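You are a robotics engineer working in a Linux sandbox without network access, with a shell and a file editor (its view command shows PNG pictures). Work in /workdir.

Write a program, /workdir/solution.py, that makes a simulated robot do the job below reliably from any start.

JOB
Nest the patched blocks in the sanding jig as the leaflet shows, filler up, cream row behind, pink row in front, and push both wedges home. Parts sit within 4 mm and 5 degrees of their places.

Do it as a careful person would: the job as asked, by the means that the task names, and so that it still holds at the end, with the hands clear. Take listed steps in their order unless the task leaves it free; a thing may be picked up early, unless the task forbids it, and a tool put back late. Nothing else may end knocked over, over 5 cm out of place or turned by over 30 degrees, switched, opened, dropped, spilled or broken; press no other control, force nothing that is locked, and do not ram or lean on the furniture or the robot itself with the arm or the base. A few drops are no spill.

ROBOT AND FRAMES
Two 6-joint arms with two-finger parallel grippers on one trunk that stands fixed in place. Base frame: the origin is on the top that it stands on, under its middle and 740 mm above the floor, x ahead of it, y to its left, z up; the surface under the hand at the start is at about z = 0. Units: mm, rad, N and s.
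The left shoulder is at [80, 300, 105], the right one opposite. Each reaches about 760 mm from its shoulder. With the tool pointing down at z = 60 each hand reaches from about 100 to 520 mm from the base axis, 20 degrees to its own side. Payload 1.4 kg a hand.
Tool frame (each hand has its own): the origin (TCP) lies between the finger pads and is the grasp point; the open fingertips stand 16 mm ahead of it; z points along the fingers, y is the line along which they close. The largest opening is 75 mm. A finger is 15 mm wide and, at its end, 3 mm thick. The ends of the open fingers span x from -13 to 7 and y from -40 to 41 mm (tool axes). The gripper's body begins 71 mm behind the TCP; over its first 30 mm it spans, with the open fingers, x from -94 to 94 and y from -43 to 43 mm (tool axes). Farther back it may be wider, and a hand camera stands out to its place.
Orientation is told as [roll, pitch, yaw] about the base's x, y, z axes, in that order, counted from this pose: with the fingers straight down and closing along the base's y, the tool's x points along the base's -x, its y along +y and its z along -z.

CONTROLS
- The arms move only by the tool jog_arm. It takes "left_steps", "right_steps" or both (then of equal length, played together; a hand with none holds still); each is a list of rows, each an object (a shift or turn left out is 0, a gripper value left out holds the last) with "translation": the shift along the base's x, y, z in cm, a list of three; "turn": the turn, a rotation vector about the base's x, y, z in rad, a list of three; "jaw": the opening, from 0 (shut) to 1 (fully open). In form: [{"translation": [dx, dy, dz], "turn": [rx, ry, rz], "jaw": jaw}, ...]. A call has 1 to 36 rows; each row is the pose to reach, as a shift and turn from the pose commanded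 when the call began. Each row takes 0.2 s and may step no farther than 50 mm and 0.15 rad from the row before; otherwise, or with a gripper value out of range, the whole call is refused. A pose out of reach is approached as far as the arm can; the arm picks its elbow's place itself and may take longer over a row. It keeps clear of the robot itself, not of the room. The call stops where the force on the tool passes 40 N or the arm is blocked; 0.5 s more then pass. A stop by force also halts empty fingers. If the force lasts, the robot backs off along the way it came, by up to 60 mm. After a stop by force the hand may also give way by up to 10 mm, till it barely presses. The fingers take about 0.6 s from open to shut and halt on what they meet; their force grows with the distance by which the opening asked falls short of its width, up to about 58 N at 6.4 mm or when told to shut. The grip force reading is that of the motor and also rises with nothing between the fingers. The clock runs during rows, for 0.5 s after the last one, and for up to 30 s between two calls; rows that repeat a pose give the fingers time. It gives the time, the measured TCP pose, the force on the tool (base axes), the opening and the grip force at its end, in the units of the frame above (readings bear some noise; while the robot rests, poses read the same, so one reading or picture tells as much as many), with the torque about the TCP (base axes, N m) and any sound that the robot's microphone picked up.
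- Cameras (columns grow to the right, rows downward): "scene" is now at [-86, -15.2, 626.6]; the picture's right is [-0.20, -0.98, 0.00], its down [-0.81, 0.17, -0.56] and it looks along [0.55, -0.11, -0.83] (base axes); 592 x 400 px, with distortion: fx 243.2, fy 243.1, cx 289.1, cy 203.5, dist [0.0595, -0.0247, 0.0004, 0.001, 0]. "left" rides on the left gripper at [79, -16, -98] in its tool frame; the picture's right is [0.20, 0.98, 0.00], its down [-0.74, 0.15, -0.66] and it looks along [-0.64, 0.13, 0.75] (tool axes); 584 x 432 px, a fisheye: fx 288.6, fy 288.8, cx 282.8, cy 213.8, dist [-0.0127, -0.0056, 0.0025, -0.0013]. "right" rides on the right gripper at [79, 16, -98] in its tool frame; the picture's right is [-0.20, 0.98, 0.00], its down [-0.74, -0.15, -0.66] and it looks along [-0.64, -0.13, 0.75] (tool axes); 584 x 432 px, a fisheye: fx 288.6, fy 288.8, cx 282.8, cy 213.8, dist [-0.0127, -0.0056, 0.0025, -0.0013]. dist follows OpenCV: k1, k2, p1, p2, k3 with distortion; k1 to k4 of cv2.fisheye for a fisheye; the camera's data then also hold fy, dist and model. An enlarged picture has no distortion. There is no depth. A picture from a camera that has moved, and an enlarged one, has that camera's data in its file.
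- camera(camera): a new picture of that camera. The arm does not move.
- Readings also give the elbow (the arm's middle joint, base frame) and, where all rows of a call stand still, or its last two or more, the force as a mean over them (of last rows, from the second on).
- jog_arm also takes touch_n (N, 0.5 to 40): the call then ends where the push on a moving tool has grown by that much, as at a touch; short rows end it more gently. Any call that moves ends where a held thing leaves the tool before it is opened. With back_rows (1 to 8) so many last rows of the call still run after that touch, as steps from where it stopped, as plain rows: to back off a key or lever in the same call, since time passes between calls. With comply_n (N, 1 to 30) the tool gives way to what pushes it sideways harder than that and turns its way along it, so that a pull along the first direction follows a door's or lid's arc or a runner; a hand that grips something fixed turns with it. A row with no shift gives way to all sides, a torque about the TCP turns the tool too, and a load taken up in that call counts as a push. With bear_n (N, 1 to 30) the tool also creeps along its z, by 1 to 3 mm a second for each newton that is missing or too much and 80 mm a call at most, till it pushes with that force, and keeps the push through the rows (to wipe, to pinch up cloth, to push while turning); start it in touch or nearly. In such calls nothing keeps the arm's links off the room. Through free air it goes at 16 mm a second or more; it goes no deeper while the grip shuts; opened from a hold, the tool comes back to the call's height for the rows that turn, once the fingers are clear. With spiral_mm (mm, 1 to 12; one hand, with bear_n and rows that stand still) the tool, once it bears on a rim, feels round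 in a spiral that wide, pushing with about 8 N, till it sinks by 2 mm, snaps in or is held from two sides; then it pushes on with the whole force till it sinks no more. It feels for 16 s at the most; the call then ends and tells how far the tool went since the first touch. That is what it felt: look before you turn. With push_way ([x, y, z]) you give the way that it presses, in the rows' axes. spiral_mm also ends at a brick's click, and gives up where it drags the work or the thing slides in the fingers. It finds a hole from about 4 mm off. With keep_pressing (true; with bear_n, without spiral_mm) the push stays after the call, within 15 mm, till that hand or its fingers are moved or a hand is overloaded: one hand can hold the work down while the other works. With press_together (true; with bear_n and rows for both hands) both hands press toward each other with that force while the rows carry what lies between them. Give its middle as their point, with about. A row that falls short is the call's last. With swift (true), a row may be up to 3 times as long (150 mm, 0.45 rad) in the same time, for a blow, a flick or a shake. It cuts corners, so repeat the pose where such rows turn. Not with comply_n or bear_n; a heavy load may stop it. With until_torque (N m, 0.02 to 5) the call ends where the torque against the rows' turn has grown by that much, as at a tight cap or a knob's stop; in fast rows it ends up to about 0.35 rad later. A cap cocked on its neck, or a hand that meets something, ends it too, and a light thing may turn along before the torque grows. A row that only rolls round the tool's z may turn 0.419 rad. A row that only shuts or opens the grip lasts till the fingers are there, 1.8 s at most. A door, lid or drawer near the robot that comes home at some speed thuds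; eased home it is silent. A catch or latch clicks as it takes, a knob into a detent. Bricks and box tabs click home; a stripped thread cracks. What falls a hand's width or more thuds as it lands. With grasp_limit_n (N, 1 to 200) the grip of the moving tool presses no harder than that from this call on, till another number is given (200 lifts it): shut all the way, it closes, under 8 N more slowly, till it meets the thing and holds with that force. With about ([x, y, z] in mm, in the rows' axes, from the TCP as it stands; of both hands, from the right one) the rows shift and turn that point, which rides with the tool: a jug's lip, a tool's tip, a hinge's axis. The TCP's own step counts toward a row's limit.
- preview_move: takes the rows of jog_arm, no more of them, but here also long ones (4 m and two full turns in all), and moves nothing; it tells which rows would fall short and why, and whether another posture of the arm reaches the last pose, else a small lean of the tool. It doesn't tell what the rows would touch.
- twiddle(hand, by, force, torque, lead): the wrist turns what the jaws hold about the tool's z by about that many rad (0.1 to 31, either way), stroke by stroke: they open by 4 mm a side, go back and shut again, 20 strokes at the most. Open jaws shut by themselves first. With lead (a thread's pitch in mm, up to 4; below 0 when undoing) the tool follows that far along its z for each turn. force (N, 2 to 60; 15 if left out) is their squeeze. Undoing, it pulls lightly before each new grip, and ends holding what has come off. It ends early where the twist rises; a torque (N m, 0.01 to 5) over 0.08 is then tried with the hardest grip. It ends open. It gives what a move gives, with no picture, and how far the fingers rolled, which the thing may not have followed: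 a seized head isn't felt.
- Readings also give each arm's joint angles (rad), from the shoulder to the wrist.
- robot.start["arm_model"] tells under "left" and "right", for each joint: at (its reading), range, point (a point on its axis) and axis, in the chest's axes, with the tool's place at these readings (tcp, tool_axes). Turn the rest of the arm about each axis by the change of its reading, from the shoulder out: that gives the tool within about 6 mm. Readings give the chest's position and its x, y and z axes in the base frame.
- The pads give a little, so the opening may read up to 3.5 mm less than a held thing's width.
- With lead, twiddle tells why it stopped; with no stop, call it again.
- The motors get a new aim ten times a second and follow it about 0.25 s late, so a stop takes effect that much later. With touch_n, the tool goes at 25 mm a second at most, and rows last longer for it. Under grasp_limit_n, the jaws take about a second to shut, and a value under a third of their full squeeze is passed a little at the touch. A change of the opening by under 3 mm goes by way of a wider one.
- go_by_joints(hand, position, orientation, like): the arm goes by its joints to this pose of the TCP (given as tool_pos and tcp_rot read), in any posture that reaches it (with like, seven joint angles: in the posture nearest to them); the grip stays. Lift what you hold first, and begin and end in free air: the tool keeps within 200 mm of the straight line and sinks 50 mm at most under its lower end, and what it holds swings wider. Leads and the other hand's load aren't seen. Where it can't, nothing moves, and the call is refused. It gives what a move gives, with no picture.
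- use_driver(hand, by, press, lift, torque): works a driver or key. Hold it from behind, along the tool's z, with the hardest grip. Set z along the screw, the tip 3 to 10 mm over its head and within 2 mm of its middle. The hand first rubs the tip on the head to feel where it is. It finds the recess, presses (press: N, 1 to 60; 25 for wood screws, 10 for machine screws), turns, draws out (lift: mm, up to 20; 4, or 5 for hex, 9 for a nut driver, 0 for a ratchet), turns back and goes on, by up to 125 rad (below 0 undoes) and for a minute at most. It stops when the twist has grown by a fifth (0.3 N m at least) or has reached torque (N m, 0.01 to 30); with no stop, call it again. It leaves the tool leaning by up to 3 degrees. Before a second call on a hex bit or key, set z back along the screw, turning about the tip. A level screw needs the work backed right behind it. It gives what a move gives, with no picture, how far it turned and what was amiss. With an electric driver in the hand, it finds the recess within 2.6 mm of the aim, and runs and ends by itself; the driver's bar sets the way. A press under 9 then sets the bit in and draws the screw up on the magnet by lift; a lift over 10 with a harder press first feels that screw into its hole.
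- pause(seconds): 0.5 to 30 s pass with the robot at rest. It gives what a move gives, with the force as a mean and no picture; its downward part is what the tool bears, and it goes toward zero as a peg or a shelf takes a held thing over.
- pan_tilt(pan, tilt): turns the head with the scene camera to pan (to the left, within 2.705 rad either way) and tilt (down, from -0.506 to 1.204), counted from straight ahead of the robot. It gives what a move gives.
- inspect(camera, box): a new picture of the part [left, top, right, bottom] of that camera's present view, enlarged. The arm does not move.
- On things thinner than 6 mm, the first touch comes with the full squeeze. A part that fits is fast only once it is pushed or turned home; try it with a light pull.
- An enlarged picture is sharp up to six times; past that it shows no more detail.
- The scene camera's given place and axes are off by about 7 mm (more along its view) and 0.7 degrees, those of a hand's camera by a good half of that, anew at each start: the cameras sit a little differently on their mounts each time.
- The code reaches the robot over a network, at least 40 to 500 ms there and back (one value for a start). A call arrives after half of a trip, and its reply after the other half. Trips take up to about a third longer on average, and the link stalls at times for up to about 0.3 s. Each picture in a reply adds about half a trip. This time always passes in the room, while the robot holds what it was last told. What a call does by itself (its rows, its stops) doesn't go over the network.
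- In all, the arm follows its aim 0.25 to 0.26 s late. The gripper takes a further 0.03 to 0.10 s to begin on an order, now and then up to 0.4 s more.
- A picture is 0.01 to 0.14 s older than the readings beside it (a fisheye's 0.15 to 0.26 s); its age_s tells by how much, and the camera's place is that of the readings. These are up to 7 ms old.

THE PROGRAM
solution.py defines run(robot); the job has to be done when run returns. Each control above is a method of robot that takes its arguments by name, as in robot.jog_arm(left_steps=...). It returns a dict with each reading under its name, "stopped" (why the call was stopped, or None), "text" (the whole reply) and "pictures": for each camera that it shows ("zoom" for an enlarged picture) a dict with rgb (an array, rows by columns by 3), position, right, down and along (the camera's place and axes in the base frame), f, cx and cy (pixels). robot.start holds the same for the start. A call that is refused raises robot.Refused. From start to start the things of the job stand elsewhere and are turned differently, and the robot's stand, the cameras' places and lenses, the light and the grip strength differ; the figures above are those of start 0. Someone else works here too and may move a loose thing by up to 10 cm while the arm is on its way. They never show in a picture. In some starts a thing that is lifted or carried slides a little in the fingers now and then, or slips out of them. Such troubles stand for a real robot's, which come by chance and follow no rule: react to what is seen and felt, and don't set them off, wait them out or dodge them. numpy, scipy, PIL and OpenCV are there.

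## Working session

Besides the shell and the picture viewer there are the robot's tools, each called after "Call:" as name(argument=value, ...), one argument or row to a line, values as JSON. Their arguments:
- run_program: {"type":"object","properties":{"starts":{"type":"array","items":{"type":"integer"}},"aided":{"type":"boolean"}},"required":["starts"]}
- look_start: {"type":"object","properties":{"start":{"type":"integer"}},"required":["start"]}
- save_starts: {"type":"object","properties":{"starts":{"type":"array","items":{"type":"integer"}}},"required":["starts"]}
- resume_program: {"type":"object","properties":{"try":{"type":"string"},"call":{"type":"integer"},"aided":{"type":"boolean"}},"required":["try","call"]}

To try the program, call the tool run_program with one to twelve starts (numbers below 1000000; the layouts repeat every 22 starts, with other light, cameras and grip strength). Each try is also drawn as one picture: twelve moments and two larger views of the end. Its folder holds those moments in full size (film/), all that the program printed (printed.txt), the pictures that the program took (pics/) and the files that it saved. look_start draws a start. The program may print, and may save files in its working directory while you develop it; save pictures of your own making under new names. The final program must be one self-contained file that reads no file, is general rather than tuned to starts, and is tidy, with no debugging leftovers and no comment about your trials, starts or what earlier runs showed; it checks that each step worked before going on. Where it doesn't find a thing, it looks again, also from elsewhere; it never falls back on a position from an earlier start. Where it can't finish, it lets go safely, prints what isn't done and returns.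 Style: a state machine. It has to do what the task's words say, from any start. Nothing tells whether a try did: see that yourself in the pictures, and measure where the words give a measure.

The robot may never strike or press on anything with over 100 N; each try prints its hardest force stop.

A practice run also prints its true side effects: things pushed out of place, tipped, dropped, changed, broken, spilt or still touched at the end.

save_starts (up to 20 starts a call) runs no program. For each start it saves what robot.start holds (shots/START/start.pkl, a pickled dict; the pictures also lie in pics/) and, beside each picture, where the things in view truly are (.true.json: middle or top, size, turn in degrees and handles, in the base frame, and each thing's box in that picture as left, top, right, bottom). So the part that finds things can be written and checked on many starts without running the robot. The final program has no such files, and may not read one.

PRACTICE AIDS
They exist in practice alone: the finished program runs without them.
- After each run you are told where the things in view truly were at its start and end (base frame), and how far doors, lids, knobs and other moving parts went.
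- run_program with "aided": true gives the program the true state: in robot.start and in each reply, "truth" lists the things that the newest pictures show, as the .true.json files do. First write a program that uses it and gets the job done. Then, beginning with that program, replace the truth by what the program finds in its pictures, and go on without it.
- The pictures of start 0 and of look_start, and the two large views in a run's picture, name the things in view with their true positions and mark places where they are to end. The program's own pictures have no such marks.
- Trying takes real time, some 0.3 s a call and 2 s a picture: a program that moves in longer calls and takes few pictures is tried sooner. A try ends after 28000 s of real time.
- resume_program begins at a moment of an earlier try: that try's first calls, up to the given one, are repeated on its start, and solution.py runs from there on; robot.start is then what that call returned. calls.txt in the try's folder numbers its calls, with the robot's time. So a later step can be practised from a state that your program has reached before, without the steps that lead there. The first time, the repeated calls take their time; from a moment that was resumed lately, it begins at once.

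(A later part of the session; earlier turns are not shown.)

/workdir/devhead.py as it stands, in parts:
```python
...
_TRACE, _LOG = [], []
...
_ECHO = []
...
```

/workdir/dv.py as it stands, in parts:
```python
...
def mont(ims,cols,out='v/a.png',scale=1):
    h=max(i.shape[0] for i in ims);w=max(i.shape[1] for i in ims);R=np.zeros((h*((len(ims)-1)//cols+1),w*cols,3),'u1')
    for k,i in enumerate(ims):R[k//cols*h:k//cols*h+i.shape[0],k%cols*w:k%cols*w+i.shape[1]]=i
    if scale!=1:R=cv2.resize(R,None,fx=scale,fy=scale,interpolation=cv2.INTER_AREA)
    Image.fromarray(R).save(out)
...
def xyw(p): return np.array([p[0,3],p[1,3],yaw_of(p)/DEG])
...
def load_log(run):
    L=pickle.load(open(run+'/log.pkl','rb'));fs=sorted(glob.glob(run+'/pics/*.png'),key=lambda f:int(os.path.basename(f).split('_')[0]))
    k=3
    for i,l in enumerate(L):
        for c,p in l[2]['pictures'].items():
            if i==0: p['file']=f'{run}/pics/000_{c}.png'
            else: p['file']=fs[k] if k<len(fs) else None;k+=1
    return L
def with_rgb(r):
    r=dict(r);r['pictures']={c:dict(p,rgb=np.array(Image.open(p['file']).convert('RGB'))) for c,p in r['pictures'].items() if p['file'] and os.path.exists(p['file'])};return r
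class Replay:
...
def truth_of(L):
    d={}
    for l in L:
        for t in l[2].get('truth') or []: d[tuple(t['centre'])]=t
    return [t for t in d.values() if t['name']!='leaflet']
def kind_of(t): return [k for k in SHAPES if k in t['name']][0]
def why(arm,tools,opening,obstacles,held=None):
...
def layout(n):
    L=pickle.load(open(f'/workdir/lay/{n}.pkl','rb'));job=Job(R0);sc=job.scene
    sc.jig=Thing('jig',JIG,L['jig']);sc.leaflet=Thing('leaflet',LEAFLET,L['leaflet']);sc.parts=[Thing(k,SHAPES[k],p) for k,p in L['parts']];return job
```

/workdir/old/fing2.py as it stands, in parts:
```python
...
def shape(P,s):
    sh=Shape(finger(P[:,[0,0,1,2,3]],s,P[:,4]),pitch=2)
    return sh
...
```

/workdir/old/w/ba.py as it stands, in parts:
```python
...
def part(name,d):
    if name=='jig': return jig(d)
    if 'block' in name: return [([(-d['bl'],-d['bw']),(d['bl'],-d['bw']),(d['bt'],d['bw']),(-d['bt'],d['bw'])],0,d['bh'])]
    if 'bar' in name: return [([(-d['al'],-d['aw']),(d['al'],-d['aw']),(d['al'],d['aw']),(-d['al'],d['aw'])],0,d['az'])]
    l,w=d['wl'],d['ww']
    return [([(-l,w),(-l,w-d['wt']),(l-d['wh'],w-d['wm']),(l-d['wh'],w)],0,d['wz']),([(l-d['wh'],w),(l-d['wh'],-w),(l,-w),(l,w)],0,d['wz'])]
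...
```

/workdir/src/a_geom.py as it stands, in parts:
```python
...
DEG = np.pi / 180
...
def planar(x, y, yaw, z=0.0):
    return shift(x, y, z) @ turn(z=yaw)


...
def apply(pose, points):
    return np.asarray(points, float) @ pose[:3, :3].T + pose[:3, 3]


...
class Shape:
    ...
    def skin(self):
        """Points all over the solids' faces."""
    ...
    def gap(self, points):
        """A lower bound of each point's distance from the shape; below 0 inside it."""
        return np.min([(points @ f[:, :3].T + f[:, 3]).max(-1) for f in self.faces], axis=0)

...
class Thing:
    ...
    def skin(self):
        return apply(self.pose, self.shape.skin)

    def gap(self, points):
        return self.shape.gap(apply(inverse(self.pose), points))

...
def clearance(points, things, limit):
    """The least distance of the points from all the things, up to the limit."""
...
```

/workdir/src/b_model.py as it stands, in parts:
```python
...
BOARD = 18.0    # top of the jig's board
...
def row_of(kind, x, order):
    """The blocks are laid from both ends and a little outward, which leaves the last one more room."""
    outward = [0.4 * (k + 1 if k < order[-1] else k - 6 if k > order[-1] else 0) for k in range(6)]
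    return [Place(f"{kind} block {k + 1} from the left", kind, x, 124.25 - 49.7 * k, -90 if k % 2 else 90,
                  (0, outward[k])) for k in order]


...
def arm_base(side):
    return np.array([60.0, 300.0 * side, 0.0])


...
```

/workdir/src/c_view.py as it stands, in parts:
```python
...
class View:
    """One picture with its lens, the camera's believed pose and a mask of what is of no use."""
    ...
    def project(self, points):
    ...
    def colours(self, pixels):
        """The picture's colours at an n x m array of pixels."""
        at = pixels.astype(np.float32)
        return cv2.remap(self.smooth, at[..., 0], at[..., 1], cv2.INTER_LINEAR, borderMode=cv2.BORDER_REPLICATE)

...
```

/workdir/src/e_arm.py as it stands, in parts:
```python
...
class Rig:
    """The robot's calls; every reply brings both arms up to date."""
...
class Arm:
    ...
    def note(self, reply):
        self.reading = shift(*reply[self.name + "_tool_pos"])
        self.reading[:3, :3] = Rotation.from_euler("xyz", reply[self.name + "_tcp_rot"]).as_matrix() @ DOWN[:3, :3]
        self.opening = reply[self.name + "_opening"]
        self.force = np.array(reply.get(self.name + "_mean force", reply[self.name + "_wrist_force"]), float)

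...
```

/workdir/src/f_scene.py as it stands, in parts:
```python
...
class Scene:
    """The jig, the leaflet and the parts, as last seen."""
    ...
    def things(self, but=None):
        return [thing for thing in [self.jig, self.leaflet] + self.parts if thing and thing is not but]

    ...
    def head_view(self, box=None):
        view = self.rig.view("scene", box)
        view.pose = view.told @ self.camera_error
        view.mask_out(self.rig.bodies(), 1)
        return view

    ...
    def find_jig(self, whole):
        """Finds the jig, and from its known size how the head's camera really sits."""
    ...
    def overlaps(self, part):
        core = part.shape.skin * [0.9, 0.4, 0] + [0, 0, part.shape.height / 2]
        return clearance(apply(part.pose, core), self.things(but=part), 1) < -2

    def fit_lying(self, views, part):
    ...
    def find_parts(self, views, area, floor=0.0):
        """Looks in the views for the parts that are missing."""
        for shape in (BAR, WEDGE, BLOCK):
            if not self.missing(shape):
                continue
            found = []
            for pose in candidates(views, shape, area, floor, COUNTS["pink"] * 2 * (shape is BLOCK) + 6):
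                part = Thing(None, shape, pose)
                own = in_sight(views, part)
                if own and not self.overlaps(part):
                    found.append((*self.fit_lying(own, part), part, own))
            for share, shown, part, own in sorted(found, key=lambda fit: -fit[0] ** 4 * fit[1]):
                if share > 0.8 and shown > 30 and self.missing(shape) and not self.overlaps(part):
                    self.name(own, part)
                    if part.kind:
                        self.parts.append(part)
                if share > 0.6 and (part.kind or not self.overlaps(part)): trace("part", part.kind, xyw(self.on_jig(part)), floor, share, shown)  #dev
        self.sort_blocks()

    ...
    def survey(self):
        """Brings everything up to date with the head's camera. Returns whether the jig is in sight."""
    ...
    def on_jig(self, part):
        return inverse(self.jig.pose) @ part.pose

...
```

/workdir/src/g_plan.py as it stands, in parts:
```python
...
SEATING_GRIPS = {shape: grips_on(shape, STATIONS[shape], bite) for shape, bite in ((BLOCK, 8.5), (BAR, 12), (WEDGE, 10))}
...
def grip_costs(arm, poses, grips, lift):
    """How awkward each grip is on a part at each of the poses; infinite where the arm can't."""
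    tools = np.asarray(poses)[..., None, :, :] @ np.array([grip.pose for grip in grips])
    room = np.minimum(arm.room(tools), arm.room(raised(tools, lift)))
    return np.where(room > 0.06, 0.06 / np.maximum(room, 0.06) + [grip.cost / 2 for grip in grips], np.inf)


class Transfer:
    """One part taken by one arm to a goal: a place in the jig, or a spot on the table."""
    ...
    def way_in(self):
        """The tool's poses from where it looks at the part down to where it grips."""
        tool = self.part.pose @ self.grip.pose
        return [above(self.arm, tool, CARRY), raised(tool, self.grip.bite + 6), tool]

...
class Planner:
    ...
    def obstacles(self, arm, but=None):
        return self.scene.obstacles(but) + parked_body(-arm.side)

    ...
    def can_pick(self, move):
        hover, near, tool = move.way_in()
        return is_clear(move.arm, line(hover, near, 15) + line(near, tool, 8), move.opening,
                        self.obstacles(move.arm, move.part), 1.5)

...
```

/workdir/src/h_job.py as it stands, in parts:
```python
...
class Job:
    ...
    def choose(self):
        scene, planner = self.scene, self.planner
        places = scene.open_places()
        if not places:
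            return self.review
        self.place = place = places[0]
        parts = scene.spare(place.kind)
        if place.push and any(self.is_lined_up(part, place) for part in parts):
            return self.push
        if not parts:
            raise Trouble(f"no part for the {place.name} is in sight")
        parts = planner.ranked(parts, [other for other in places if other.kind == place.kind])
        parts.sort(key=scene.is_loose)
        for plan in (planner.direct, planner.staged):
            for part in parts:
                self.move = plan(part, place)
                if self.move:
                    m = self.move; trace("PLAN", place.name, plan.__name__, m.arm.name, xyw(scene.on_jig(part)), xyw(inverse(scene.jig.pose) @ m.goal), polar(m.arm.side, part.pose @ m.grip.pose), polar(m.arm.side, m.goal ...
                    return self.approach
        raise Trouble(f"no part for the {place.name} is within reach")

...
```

View /workdir/v/a.png

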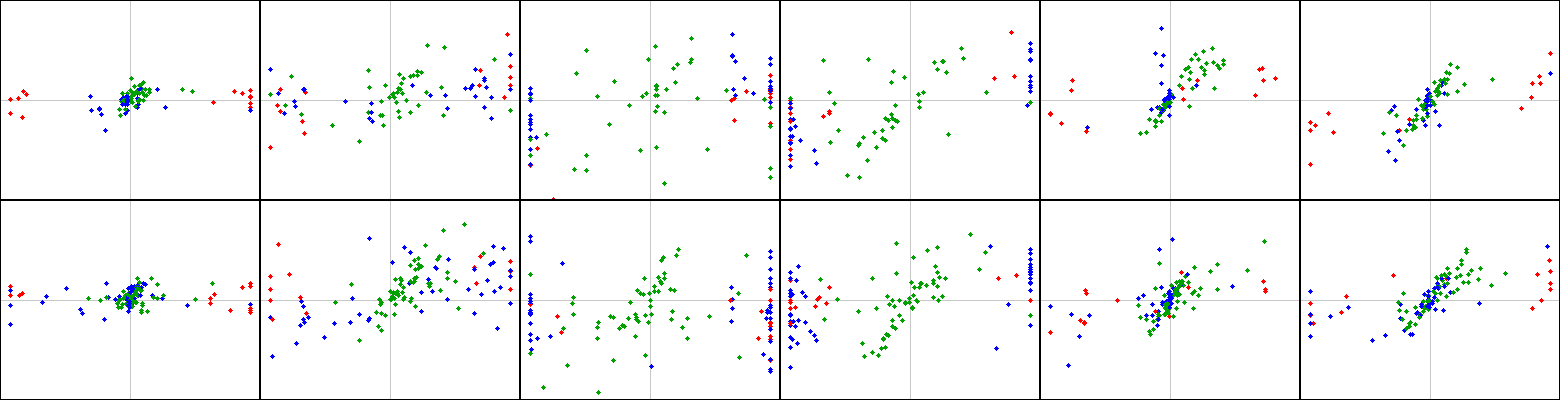

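```bash
cd /workdir && python3 - <<'EOF'
def sub(f,a,b,n=1):
    t=open(f).read();assert a in t,(f,a);open(f,'w').write(t.replace(a,b,n))
F='src/f_scene.py'
sub(F,'''        core = part.shape.skin * [0.9, 0.4, 0] + [0, 0, part.shape.height / 2]
        return clearance(apply(part.pose, core), self.things(but=part), 1) < -2
''','''        return clearance(part.skin(), self.things(but=part), 1) < -4 or clearance(
            apply(part.pose, part.shape.skin * [0.9, 0.4, 0] + [0, 0, 10]), self.things(but=part), 1) < -2

    def floor_at(self, pose):
        return BOARD if self.jig.gap(np.r_[pose[:2, 3], 1])[()] < 0 else 0.0
''')
sub(F,"                if own and not self.overlaps(part):","                if own and self.floor_at(pose) == floor and not self.overlaps(part):")
sub(F,'''self.jig.gap(np.r_[pose[:2, 3], 1])[()] < 0''','''self.jig.gap(np.r_[pose[:2, 3], 1]) < 0''')
EOF
cat > t_sv.py <<'EOF'
from dv import *
devhead._ECHO.clear();ims=[]
for run in sys.argv[1:]:
    R=Replay(run);rig=Rig(R);scene=Scene(rig);t0=time.time();devhead._TRACE.clear()
    k=[i for i,l in enumerate(R.L) if l[0]=='camera' and l[1]['camera']=='scene'][0];R.k=k-1
    for a in rig.arms:a.note(R.L[k-1][2])
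    scene.survey()
    T=truth_of(R.L);E=[];P=[]
    for t in T:
        p=min(scene.parts,key=lambda p:np.linalg.norm(p.pose[:2,3]-t['centre'][:2]));e=xyw(p.pose)-[*t['centre'][:2],t['yaw']];e[2]=(e[2]+90)%180-90 if p.kind=='bar' else (e[2]+180)%360-180
        if abs(e).max()>22 or p.kind!=kind_of(t): print('  MISS',t['name'],t['centre'],p.kind,e)
        else: E.append(e);P.append(t['centre'][:2])
    E=np.array(E);P=np.array(P);A=np.zeros((len(E),2,3));A[:,0,0]=A[:,1,1]=1;A[:,0,2]=-P[:,1];A[:,1,2]=P[:,0];A=A.reshape(-1,3);x=np.linalg.lstsq(A,E[:,:2].ravel(),rcond=None)[0];r=(E[:,:2].ravel()-A@x).reshape(-1,2)
    sh=[(l.split()[2],l.split()[-2]) for l in devhead._TRACE if ' part ' in l]
    print(run,len(scene.parts),len(E),len(T),'res',abs(r).max().round(1),'min ok',min(s for k,s in sh if k!='None'),'max rej',max([s for k,s in sh if k=='None'],default=0),'t',round(time.time()-t0,1),'jig',xyw(scene.jig.pose),flush=True)
    pickle.dump(dict(jig=scene.jig.pose,leaflet=scene.leaflet.pose,parts=[(kind_of(t),planar(*x)@planar(*t['centre'][:2],t['yaw']*DEG)) for t in T]),open('lay/%s.pkl'%run.split('start')[1],'wb'))
EOF
(python3 t_sv.py runs/008_start{0,2,3,4,5,7,8} > /tmp/a.txt 2>&1 &  python3 t_sv.py runs/008_start{9,10,11} runs/009_* > /tmp/b.txt 2>&1; wait); cat /tmp/a.txt /tmp/b.txt
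```

```text
  MISS patched pink block [200.0, 355.0, 16.0] cream [  39.15 -106.64  177.19]
  MISS patched cream block [167.0, -401.0, 16.0] pink [ 75.95 136.75  12.26]
runs/008_start0 14 14 16 res 0.7 min ok 0.95 max rej 0 t 18.8 jig [476.36 -39.04  -0.59]
  MISS patched cream block [219.0, 435.0, 16.0] cream [ 193.36   -3.95 -168.17]
  MISS patched cream block [352.0, 615.0, 16.0] cream [  60.36 -183.95  -11.17]
  MISS patched pink block [155.0, 495.0, 16.0] cream [257.36 -63.95   4.83]
  MISS patched pink block [347.0, 422.0, 16.0] cream [  65.36    9.05 -135.17]
runs/008_start2 12 12 16 res 0.6 min ok 0.97 max rej 0 t 16.2 jig [463.56 163.5   -0.27]
  MISS patched cream block [350.0, 489.0, 16.0] pink [160.03 -40.58  11.03]
  MISS patched pink block [134.0, 420.0, 16.0] cream [  99.8   -71.89 -145.5 ]
  MISS clamp bar [249.0, 48.0, 10.0] bar [-102.33  105.2   -18.31]
runs/008_start3 13 13 16 res 0.5 min ok 0.91 max rej 0 t 16.6 jig [469.55  65.52  -0.94]
  MISS patched cream block [164.0, -633.0, 16.0] pink [270.6  142.45 -21.23]
  MISS patched cream block [345.0, -496.0, 16.0] pink [ 89.6    5.45 128.77]
  MISS patched cream block [439.0, -674.0, 16.0] wedge [  90.42  148.74 -162.5 ]
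  MISS patched pink block [186.0, -504.0, 16.0] pink [ 248.6    13.45 -146.23]
  MISS patched pink block [300.0, -590.0, 16.0] pink [134.6   99.45  94.77]
  MISS clamp bar [277.0, -237.0, 10.0] bar [-127.45   28.81    8.9 ]
runs/008_start4 10 10 16 res 1.7 min ok 0.96 max rej 0 t 16.5 jig [ 466.65 -234.86   -0.25]
  MISS patched cream block [128.0, -423.0, 16.0] cream [211.63  37.61 170.85]
  MISS patched pink block [232.0, -446.0, 16.0] cream [107.63  60.61  15.85]
  MISS patched pink block [260.0, -562.0, 16.0] cream [ 79.63 176.61  -8.15]
  MISS clamp bar [238.0, -163.0, 10.0] bar [-113.81   87.85   15.98]
runs/008_start5 12 12 16 res 0.6 min ok 0.92 max rej 0 t 18.1 jig [ 489.17 -142.98   -0.02]
  MISS patched cream block [184.0, -689.0, 16.0] pink [301.96 266.01  -5.94]
  MISS patched cream block [300.0, -541.0, 16.0] pink [185.96 118.01 176.06]
  MISS patched cream block [420.0, -721.0, 16.0] wedge [141.5  174.51 -10.04]
  MISS patched pink block [213.0, -568.0, 16.0] pink [ 272.96  145.01 -170.94]
  MISS patched pink block [251.0, -689.0, 16.0] wedge [310.5  142.51 -47.04]
  MISS clamp bar [48.0, -549.0, 10.0] pink [437.96 126.01   7.06]
  MISS clamp bar [208.0, -332.0, 10.0] cream [-30.28 277.49  11.49]
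runs/008_start7 9 9 16 res 0.5 min ok 0.91 max rej 0.75 t 16.0 jig [ 422.74 -272.84   -0.48]
  MISS patched cream block [194.0, 394.0, 16.0] pink [ 120.18   15.99 -166.55]
  MISS patched cream block [325.0, 560.0, 16.0] pink [126.29  32.64 106.45]
  MISS patched pink block [172.0, 533.0, 16.0] pink [ 142.18 -123.01   31.45]
  MISS clamp bar [267.0, 142.0, 10.0] bar [-73.14  17.44   0.46]
runs/008_start8 12 12 16 res 0.5 min ok 0.94 max rej 0 t 18.9 jig [469.51 162.49  -0.02]
  MISS patched pink block [151.0, 434.0, 16.0] cream [ 111.91 -105.88  157.41]
runs/008_start9 15 15 16 res 0.5 min ok 0.92 max rej 0 t 19.7 jig [491.35  64.3    0.41]
  MISS patched cream block [149.0, -488.0, 16.0] cream [152.75 166.63  -8.96]
  MISS patched pink block [209.0, -345.0, 16.0] cream [ 92.75  23.63 110.04]
  MISS patched pink block [286.0, -456.0, 16.0] cream [124.53 -30.43 -19.75]
runs/008_start10 13 13 16 res 0.6 min ok 0.95 max rej 0 t 13.2 jig [464.24 -85.96  -0.33]
  MISS patched cream block [217.0, 544.0, 16.0] bar [   6.69 -279.46  -10.91]
  MISS patched cream block [314.0, 666.0, 16.0] wedge [ 224.83 -114.18  -22.97]
  MISS patched cream block [435.0, 548.0, 16.0] wedge [103.83   3.82 154.03]
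  MISS patched pink block [222.0, 650.0, 16.0] wedge [316.83 -98.18 114.03]
  MISS patched pink block [315.0, 543.0, 16.0] wedge [223.83   8.82 107.03]
  MISS patched pink block [442.0, 691.0, 16.0] wedge [  96.83 -139.18 -139.97]
  MISS clamp bar [132.0, 451.0, 10.0] bar [  91.69 -186.46   -9.91]
runs/008_start11 9 9 16 res 0.5 min ok 0.94 max rej 0 t 16.1 jig [473.07 266.67   0.16]
runs/009_start15 16 16 16 res 0.6 min ok 0.95 max rej 0 t 14.3 jig [512.66  62.81 -45.08]
runs/009_start16 16 16 16 res 0.7 min ok 0.95 max rej 0 t 16.1 jig [526.1   55.24 -45.41]
runs/009_start19 16 16 16 res 0.7 min ok 0.94 max rej 0 t 19.1 jig [509.49 -33.21  45.03]
```

```bash
cd /workdir && (python3 t_plan.py 0 2 3 4 5 7 8 > /tmp/a.txt 2>&1 &  python3 t_plan.py 9 10 11 15 16 19 > /tmp/b.txt 2>&1; wait); cat /tmp/a.txt /tmp/b.txt | sed 's/no part for the//g; s/is within reach//g; s/from the left//g'
```

```text
0 16 12 bR-10 cL5 cL-20 cR5 cR5 cR15 cL-25 pR5 pR-5 pL-5 pL-10 pL-15 pR-5 bR-5 pushr[ 0 -5] wR0 pushr[ 0 -5] !! right wedge 
2 16 15 bL5 cL-5 cL0 cR-25 cL-15 cL-10 cL0 pL-10 pR-25 pL15 pL0 pL-20 pL-5 !! front bar  wL-10 pushl[0 0] wR-5 pushr[ 0 -5]
3 16 16 bL0 cL0 cL0 cR-15 cR-20 cR-30 cL5 pR-5 pR-10 pL5 pL10 pL-5 SpR0 pL-10 bL-5 pushl[0 0] wR-10 pushl[ 0 -5] SwL-5 wR-5 pushr[0 0]
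4 16 22 bR15 cR-20 cR-25 cR0 cR0 cR0 cR-15 pR0 pR0 pR-5 pL-35 pR-5 pR-5 !! front bar  wR-15 pushr[0 0] SwL-10 wR0 pushr[0 0]
5 16 17 bR-5 cL-30 cR10 cR15 cR-20 cR-10 ScL-5 cR5 pR0 pR-5 pL-15 pR-10 pR-20 pR0 bR0 pushr[0 0] wR-20 pushr[0 0] !! right wedge 
7 16 15 bR0 cR-5 cR-10 cR25 cR-5 cR0 cR0 pR-5 pR0 pL-30 pR0 pR-5 pR0 bR0 pushr[0 0] wR-10 pushr[0 0] !! right wedge 
8 16 19 bL-5 cL10 cL0 cR-30 cL-25 cL-10 cL0 pR-15 pR-25 pL0 pL0 pL0 pL-15 !! front bar  wL-5 pushl[0 0] wR-20 pushr[ 0 -5]
9 16 18 bL-10 cL5 cL5 cR10 cR-25 cL-35 ScR-35 cL5 pR-10 pR-15 pL5 pL-5 pL-5 pR-20 bL-5 pushl[ 0 -5] wL-10 pushl[ 0 -5] wR10 pushr[ 0 -5]
10 16 15 bR-5 cL-15 cR-20 cR0 cR0 cR5 cL-30 pR20!!route pR-5 pL-10 pL-10 pR-5 SpL25!!route pR-5 bR-5 pushr[0 0] wL-15 pushr[0 0] wR-10 pushr[0 0]
11 16 16 bL10 cL0 cL-5 cL-35 cL-10 cL-5 cL-5 pL-25 pL-10 pL-25 pL0 pL0 pL0 bL0 pushl[0 0] wL-15 pushl[0 0] wR-15 pushl[ 0 -5]
15 16 50 bL5 ScL0 cL25 cL-40 cR-10 ScL-5 cR-20 !! cream block 4   !! cream block 3   pR-10 pL-5 pL-25 SpL-45 pL5 !! pink block 3   !! pink block 4   bL0 pushl[0 0] SwR0 wL-5 pushl[ 0 -5] !! right wedge 
16 16 77 bL10 ScL-15 cL35 ScR0 cL30 cR-10 cR-20 !! cream block 4   !! cream block 3   pR-10 pR-20 pL-30 pL10 !! pink block 3   !! pink block 4   bL-5 pushl[ 0 -5] wR-30 pushl[ 0 -5] !! right wedge 
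19 16 29 bR10 cL-10 cL-15!!route ScR-5 cR35 ScR-20 cR30 ScL0 cR30 !! cream block 3   pR15 pR10 pL-10 pL-15 SpR-40 pR5 !! pink block 4   bR0 pushr[0 0] wL-35 pushr[ 0 -5] !! right wedge 
```

```bash
cd /workdir && cat > t0.py <<'EOF'
from dv import *
for n in (0,2,4,5,7,8,15,16,19):
  job=layout(n);sc=job.scene;pl=job.planner
  for p in sc.parts:
    grips=SEATING_GRIPS[p.shape];W=[]
    for a in job.rig.arms:
        c=grip_costs(a,p.pose,grips,16);W+=[(c[k],Transfer(a,p,grips[k],None)) for k in np.flatnonzero(c<99)]
    W.sort(key=lambda w:w[0])
    if any(pl.can_pick(m) for c,m in W): continue
    d=min((np.linalg.norm(p.pose[:3,3]-arm_base(s)),s) for s in (1,-1));v=p.pose[:3,3]-arm_base(d[1])
    print(n,p.kind,xyw(sc.on_jig(p)).round(),'dist',round(d[0]),'axis',round(np.degrees(np.arccos(abs(v@p.pose[:3,1])/d[0]))),len(W),[why(m.arm,m.way_in(),m.opening,pl.obstacles(m.arm,p)) for c,m in W[:1]])
EOF
python3 t0.py
```

```text
0 wedge [ 90. 143. -96.] dist 545 axis 15 0 []
2 bar [-206.  -44.  -89.] dist 267 axis 43 168 [['room 0.44', 'finger-jig -8.0', 'finger-table 8.0', 'finger-table 8.0', 'self 20.0']]
4 bar [-203.    3.  -92.] dist 215 axis 21 193 [['room 0.44', 'finger-table 8.0', 'finger-jig -8.0', 'finger-table 8.0', 'self 20.0']]
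7 wedge [ 141. -273. -127.] dist 559 axis 11 0 []
8 bar [-213.  -18.  -94.] dist 251 axis 34 189 [['room 0.45', 'finger-jig -5.6', 'finger-table 8.0', 'finger-table 8.0', 'self 20.0']]
15 cream [-63. 265.  99.] dist 596 axis 36 1 [['room 0.07', 'camera-jig -7.9', 'camera-table 7.9', 'self 20.0']]
15 pink [-135.  312.   95.] dist 583 axis 48 3 [['room 0.07', 'camera-jig -2.1', 'self 20.0']]
15 pink [-37. 414. -88.] dist 725 axis 50 0 []
15 wedge [ 54. 296. -66.] dist 704 axis 16 0 []
15 cream [-147.  429. -107.] dist 674 axis 77 0 []
16 cream [-131.  441. -104.] dist 706 axis 72 0 []
16 cream [-61. 290. 106.] dist 630 axis 30 0 []
16 pink [-249.  404.  117.] dist 618 axis 39 0 []
16 pink [   7.  426. -167.] dist 775 axis 54 0 []
16 wedge [ 52. 236. -64.] dist 681 axis 10 0 []
19 cream [ -47. -423.  -92.] dist 718 axis 48 0 []
19 pink [ -66. -317.  100.] dist 627 axis 55 1 [['room 0.14', 'camera-jig -7.9', 'camera-table 7.9', 'self 20.0']]
19 wedge [  31. -277.  -98.] dist 674 axis 29 0 []
19 pink [-205. -397.  -81.] dist 606 axis 69 3 [['room 0.12', 'camera-pink -1.1', 'self 20.0']]
```

```bash
cd /workdir && cat > t0.py <<'EOF'
from dv import *
devhead._ECHO.clear();ims=[]
for run in ('runs/008_start0','runs/008_start4'):
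    R=Replay(run);rig=Rig(R);scene=Scene(rig)
    k=[i for i,l in enumerate(R.L) if l[0]=='camera' and l[1]['camera']=='scene'][0];R.k=k-1
    for a in rig.arms:a.note(R.L[k-1][2])
    whole=scene.head_view();scene.find_jig(whole);v=View(with_rgb(R.L[R.k][2])['pictures']['zoom']);v.pose=v.told@scene.camera_error
    X,Y=np.meshgrid(np.arange(50,-240,-.6),np.arange(230,-230,-.6),indexing='ij')
    im=v.colours(v.project(apply(scene.jig.pose,np.stack([X,Y,0*X+18],-1))));im=(255*(im/255)**.7).astype('u1')
    for x in (24,-160,-180,-200):
        r=int((50-x)/.6);im[r,::6]=(0,255,0);cv2.putText(im,str(x),(0,r),0,.4,(255,255,0))
    for y in (195,-195): im[::6,int((230-y)/.6)]=(0,255,0)
    ims.append(im)
mont(ims,2)
EOF
python3 t0.py
```

```text
(no output)
```

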